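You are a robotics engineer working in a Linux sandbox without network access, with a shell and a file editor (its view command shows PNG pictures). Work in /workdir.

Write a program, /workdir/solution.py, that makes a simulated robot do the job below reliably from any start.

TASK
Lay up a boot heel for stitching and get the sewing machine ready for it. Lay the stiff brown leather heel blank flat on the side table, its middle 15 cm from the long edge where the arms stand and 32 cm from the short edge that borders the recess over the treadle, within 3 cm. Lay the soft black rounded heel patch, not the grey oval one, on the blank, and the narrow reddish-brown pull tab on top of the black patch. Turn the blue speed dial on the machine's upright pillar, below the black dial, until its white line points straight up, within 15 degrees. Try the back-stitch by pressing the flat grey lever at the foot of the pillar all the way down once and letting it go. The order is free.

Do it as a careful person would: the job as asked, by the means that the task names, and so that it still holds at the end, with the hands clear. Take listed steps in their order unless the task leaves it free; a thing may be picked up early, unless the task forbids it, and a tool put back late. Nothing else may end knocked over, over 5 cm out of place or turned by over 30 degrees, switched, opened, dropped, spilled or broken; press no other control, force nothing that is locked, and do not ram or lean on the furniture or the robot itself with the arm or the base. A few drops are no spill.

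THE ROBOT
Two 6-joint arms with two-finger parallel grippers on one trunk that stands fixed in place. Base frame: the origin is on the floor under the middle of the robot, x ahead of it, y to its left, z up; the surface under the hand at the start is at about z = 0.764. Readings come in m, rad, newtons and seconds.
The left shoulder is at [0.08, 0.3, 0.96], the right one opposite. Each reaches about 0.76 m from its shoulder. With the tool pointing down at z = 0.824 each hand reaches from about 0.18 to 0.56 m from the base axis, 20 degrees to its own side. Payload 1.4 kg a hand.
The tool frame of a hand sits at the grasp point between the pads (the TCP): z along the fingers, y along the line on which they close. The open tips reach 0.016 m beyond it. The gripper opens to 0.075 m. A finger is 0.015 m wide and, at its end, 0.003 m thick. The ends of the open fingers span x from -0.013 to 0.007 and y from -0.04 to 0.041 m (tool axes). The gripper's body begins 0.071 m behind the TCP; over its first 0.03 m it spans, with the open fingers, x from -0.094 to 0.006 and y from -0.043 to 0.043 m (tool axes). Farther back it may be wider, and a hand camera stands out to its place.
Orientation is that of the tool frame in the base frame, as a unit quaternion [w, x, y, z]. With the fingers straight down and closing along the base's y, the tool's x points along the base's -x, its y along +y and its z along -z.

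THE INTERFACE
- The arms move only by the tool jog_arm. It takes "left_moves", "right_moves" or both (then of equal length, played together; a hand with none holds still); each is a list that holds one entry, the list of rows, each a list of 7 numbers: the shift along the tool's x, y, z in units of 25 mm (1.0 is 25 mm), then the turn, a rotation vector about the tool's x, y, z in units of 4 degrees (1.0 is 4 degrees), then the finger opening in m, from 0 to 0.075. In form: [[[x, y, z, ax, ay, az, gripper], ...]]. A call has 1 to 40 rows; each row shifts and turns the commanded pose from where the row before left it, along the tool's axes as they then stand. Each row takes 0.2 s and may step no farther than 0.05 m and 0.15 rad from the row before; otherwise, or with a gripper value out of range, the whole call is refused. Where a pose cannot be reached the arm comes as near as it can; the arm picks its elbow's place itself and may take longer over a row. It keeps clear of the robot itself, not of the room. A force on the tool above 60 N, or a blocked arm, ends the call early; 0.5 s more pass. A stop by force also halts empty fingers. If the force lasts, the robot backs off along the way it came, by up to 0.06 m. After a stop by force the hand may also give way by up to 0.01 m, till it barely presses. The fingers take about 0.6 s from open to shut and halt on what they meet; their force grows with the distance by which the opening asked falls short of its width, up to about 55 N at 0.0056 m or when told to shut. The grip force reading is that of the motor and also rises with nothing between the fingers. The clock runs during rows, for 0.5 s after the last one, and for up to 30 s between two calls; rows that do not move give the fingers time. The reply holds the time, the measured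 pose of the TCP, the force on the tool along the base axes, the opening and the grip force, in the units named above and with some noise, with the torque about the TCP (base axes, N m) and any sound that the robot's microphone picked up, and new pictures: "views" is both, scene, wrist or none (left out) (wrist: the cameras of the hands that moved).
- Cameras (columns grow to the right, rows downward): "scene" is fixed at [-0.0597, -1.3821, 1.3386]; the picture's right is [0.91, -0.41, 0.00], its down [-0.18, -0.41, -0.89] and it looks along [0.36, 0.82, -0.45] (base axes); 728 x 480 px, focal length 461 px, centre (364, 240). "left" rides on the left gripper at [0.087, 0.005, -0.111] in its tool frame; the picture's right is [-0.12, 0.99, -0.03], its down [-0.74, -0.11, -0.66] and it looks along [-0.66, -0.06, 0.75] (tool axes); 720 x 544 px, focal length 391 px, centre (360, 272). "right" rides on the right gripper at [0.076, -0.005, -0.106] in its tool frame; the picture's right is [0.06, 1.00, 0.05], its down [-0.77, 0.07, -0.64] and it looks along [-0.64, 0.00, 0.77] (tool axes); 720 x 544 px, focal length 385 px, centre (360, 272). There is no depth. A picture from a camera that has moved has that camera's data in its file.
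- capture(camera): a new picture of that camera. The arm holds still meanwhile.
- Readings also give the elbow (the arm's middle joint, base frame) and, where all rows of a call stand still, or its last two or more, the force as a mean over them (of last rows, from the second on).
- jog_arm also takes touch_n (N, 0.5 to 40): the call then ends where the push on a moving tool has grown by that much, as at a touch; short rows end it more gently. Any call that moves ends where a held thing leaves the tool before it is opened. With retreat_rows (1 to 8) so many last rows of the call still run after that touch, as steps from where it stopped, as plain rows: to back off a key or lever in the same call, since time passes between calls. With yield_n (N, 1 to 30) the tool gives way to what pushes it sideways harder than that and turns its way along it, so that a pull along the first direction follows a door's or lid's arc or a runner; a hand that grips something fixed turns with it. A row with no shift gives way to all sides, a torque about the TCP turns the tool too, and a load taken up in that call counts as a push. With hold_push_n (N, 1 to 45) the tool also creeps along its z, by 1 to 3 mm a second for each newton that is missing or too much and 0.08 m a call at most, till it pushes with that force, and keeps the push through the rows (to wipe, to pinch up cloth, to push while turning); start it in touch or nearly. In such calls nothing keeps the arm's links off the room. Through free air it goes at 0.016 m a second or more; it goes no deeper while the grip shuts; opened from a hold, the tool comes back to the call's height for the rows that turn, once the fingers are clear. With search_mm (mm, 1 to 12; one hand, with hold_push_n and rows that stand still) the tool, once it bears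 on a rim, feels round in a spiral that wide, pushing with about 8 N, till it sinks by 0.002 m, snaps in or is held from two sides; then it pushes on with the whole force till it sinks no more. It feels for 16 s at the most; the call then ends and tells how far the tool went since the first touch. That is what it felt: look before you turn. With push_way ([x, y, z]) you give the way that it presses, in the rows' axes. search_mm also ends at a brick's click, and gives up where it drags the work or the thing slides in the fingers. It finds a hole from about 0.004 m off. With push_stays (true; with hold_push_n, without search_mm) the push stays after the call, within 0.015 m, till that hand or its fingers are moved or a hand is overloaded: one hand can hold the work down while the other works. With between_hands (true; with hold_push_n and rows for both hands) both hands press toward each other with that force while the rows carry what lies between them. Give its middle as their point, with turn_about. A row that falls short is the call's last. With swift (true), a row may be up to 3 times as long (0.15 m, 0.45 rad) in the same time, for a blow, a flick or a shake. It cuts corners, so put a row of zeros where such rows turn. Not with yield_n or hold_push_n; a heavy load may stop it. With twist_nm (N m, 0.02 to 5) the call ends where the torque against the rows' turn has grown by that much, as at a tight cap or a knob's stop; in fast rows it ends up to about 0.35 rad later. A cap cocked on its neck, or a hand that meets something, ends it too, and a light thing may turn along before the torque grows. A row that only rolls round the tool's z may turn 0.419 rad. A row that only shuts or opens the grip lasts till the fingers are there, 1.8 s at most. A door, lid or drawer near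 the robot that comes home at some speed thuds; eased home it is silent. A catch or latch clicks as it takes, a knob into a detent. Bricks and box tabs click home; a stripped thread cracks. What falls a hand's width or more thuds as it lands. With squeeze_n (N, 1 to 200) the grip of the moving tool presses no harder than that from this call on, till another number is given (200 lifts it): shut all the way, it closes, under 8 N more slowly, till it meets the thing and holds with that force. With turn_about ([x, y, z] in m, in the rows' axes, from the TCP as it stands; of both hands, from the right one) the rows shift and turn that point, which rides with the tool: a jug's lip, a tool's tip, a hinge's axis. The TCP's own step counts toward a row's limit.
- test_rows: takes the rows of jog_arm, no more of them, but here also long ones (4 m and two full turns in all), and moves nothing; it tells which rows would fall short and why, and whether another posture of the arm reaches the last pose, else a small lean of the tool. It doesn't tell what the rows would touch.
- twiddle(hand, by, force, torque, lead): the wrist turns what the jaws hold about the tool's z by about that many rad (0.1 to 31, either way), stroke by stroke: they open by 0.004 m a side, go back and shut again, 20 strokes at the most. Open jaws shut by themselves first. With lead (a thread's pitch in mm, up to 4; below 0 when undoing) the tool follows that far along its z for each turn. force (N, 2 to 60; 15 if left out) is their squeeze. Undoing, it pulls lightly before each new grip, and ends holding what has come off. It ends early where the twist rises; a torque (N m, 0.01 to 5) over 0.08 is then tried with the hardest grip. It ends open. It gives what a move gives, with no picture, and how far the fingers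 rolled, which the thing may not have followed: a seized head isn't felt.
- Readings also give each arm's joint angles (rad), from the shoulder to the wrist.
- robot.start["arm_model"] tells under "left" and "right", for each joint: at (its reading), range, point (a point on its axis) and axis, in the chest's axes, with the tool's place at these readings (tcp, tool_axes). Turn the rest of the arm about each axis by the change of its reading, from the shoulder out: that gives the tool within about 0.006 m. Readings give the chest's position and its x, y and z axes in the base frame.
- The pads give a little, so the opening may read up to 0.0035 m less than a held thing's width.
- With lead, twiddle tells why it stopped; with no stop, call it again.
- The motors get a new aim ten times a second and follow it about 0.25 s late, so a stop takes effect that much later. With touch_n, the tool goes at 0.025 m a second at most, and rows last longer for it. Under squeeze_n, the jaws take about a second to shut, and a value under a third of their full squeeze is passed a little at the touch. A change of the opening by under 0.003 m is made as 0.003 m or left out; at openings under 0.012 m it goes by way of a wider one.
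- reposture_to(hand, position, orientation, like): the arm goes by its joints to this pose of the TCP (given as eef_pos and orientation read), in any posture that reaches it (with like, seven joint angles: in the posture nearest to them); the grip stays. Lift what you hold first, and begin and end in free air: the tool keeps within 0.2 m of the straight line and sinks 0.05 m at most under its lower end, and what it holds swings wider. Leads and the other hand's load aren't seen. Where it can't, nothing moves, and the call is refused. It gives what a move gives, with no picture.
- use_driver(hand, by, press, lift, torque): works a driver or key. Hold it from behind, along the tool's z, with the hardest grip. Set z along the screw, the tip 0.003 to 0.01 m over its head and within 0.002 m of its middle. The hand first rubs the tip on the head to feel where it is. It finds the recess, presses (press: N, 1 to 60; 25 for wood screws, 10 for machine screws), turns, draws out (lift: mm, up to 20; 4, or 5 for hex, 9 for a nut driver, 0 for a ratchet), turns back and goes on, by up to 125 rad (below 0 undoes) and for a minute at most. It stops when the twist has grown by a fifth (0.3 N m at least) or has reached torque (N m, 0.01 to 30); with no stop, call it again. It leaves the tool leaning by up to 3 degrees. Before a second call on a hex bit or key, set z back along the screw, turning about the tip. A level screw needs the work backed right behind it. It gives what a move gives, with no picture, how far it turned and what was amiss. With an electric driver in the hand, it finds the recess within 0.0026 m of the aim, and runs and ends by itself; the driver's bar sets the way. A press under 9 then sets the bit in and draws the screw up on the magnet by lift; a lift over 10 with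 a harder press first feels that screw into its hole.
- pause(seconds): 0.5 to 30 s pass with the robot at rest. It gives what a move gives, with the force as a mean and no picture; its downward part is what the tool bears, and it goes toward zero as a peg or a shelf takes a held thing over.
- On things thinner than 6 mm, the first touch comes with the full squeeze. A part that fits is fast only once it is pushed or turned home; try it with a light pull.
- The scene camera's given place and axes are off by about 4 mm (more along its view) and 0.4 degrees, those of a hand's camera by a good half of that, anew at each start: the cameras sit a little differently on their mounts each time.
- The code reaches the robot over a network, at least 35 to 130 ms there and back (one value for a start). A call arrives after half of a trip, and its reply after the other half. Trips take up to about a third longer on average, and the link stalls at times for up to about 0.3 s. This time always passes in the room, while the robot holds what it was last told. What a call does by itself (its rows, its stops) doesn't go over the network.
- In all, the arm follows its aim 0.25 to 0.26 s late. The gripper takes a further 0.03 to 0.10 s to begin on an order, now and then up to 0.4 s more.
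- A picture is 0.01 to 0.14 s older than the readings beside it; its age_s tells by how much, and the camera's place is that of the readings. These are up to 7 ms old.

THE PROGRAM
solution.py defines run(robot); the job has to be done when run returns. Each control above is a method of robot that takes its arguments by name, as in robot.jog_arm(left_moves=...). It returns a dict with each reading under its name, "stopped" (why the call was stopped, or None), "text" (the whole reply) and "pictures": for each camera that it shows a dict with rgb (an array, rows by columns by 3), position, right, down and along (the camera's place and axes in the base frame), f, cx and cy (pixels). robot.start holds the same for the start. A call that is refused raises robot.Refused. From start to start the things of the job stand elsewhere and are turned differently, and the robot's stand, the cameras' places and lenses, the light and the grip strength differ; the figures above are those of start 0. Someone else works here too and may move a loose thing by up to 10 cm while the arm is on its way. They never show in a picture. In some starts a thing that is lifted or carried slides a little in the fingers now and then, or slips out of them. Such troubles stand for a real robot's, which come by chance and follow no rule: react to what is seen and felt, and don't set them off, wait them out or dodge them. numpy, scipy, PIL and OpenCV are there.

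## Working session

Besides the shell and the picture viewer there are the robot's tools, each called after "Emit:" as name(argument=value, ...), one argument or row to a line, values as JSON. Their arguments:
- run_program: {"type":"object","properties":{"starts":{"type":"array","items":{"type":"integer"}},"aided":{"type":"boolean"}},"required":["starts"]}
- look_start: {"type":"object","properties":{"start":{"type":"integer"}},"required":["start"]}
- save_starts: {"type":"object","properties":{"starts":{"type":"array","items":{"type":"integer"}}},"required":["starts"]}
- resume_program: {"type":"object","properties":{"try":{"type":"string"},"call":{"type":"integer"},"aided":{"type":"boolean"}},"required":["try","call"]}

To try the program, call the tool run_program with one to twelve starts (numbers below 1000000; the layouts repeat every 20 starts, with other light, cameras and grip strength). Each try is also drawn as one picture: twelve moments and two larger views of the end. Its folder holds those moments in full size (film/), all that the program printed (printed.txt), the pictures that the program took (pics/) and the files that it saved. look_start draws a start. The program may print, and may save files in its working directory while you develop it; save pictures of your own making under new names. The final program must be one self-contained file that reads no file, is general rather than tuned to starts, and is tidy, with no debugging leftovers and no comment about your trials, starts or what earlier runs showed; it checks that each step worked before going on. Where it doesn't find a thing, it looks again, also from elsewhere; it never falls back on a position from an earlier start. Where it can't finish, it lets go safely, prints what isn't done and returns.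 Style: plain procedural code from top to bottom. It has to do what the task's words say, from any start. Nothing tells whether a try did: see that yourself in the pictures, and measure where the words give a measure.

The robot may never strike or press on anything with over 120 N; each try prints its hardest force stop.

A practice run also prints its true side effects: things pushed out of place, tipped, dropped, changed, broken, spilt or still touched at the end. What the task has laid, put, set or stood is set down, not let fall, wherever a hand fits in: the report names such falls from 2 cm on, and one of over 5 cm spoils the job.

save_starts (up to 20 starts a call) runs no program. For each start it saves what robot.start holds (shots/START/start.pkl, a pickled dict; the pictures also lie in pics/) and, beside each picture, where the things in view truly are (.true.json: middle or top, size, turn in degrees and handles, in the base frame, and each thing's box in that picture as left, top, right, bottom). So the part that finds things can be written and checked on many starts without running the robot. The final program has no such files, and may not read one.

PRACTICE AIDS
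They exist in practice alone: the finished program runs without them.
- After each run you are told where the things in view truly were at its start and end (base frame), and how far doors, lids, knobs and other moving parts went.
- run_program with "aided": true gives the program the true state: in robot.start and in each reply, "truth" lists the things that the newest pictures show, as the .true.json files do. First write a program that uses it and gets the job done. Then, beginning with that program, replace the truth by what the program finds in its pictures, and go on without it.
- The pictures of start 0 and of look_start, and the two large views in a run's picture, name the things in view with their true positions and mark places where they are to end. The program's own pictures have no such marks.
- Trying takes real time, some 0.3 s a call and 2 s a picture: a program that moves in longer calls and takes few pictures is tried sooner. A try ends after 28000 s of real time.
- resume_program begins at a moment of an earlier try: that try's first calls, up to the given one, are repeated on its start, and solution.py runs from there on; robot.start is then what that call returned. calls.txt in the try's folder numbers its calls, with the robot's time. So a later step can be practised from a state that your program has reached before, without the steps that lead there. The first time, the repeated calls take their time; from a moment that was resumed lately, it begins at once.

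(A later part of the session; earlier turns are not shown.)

```bash
cd /workdir && cmp solution.py dev/solution_036.py && echo same && wc -l solution.py && python3 -c "import ast;ast.parse(open('solution.py').read());print('parses')" && grep -nE "open\(|pickle|truth|imwrite|\.save\(" solution.py; sed -n 1,40p dev/goal.py; ls -t | head -20
```

```text
same
1027 solution.py
parses
import sys, numpy as np
def chk(name, front, yaw, patch0, blank, patch, tab):
    a=np.radians(yaw); R=np.array([[np.cos(a),-np.sin(a)],[np.sin(a),np.cos(a)]])
    g=np.array(patch0)+R@[-0.184,-0.140]
    rel=R.T@(g-np.array(front))
    print(name,'goal',g.round(3),'goal rel front',rel.round(3),'blank off %.0f mm'%(1000*np.linalg.norm(g-blank)),'patch off %.0f'%(1000*np.linalg.norm(np.array(patch)-blank)),'tab off %.0f'%(1000*np.linalg.norm(np.array(tab)-patch)))
runs
dev
solution.py
src
shots
pics
start0
```

```bash
cd /workdir && ls -t runs | head -8; for d in $(ls -t runs | head -5); do echo "== $d"; ls runs/$d; tail -n 6 runs/$d/printed.txt; done
```

```text
039_start719
039_start711
039_start716
039_start712
039_start718
038_start706
038_start710
038_start700
== 039_start719
calls.txt
film
film.png
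pics
printed.txt
solution.py
All done.
== 039_start711
calls.txt
film
film.png
pics
printed.txt
solution.py
All done.
== 039_start716
calls.txt
film
film.png
pics
printed.txt
solution.py
All done.
== 039_start712
calls.txt
film
film.png
pics
printed.txt
solution.py
All done.
== 039_start718
calls.txt
film
film.png
pics
printed.txt
solution.py
All done.
036/607 goal [ 0.335 -0.118] goal rel front [0.021 0.399] blank off 9 mm patch off 4 tab off 1
036/701 goal [ 0.373 -0.147] goal rel front [0.023 0.399] blank off 2 mm patch off 2 tab off 3
036/705 goal [ 0.374 -0.142] goal rel front [0.017 0.402] blank off 5 mm patch off 3 tab off 2
036/707 goal [ 0.335 -0.118] goal rel front [0.021 0.399] blank off 4 mm patch off 1 tab off 4
036/714 goal [ 0.367 -0.141] goal rel front [0.02  0.401] blank off 6 mm patch off 1 tab off 1
037/702 goal [ 0.358 -0.105] goal rel front [0.021 0.4  ] blank off 6 mm patch off 3 tab off 2
037/704 goal [ 0.299 -0.138] goal rel front [0.018 0.401] blank off 10 mm patch off 2 tab off 2
037/708 goal [ 0.316 -0.216] goal rel front [0.021 0.4  ] blank off 10 mm patch off 2 tab off 2
037/713 goal [ 0.303 -0.239] goal rel front [0.019 0.401] blank off 13 mm patch off 1 tab off 3
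037/715 (patch not listed; tab vs blank) goal [ 0.274 -0.146] goal rel front [0.022 0.4  ] blank off 10 mm patch off 0 tab off 4
037/717 goal [ 0.309 -0.102] goal rel front [0.023 0.399] blank off 5 mm patch off 2 tab off 4
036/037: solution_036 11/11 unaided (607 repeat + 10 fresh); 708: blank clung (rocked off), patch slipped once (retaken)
038/700 goal [ 0.31  -0.192] goal rel front [0.022 0.401] blank off 4 mm patch off 2 tab off 2
038/703 goal [ 0.346 -0.174] goal rel front [0.017 0.402] blank off 9 mm patch off 0 tab off 1
038/706 goal [ 0.29  -0.145] goal rel front [0.025 0.399] blank off 8 mm patch off 2 tab off 2
038/709 goal [ 0.347 -0.135] goal rel front [0.018 0.401] blank off 5 mm patch off 1 tab off 1
038/710 goal [ 0.357 -0.23 ] goal rel front [0.023 0.4  ] blank off 4 mm patch off 2 tab off 3
```

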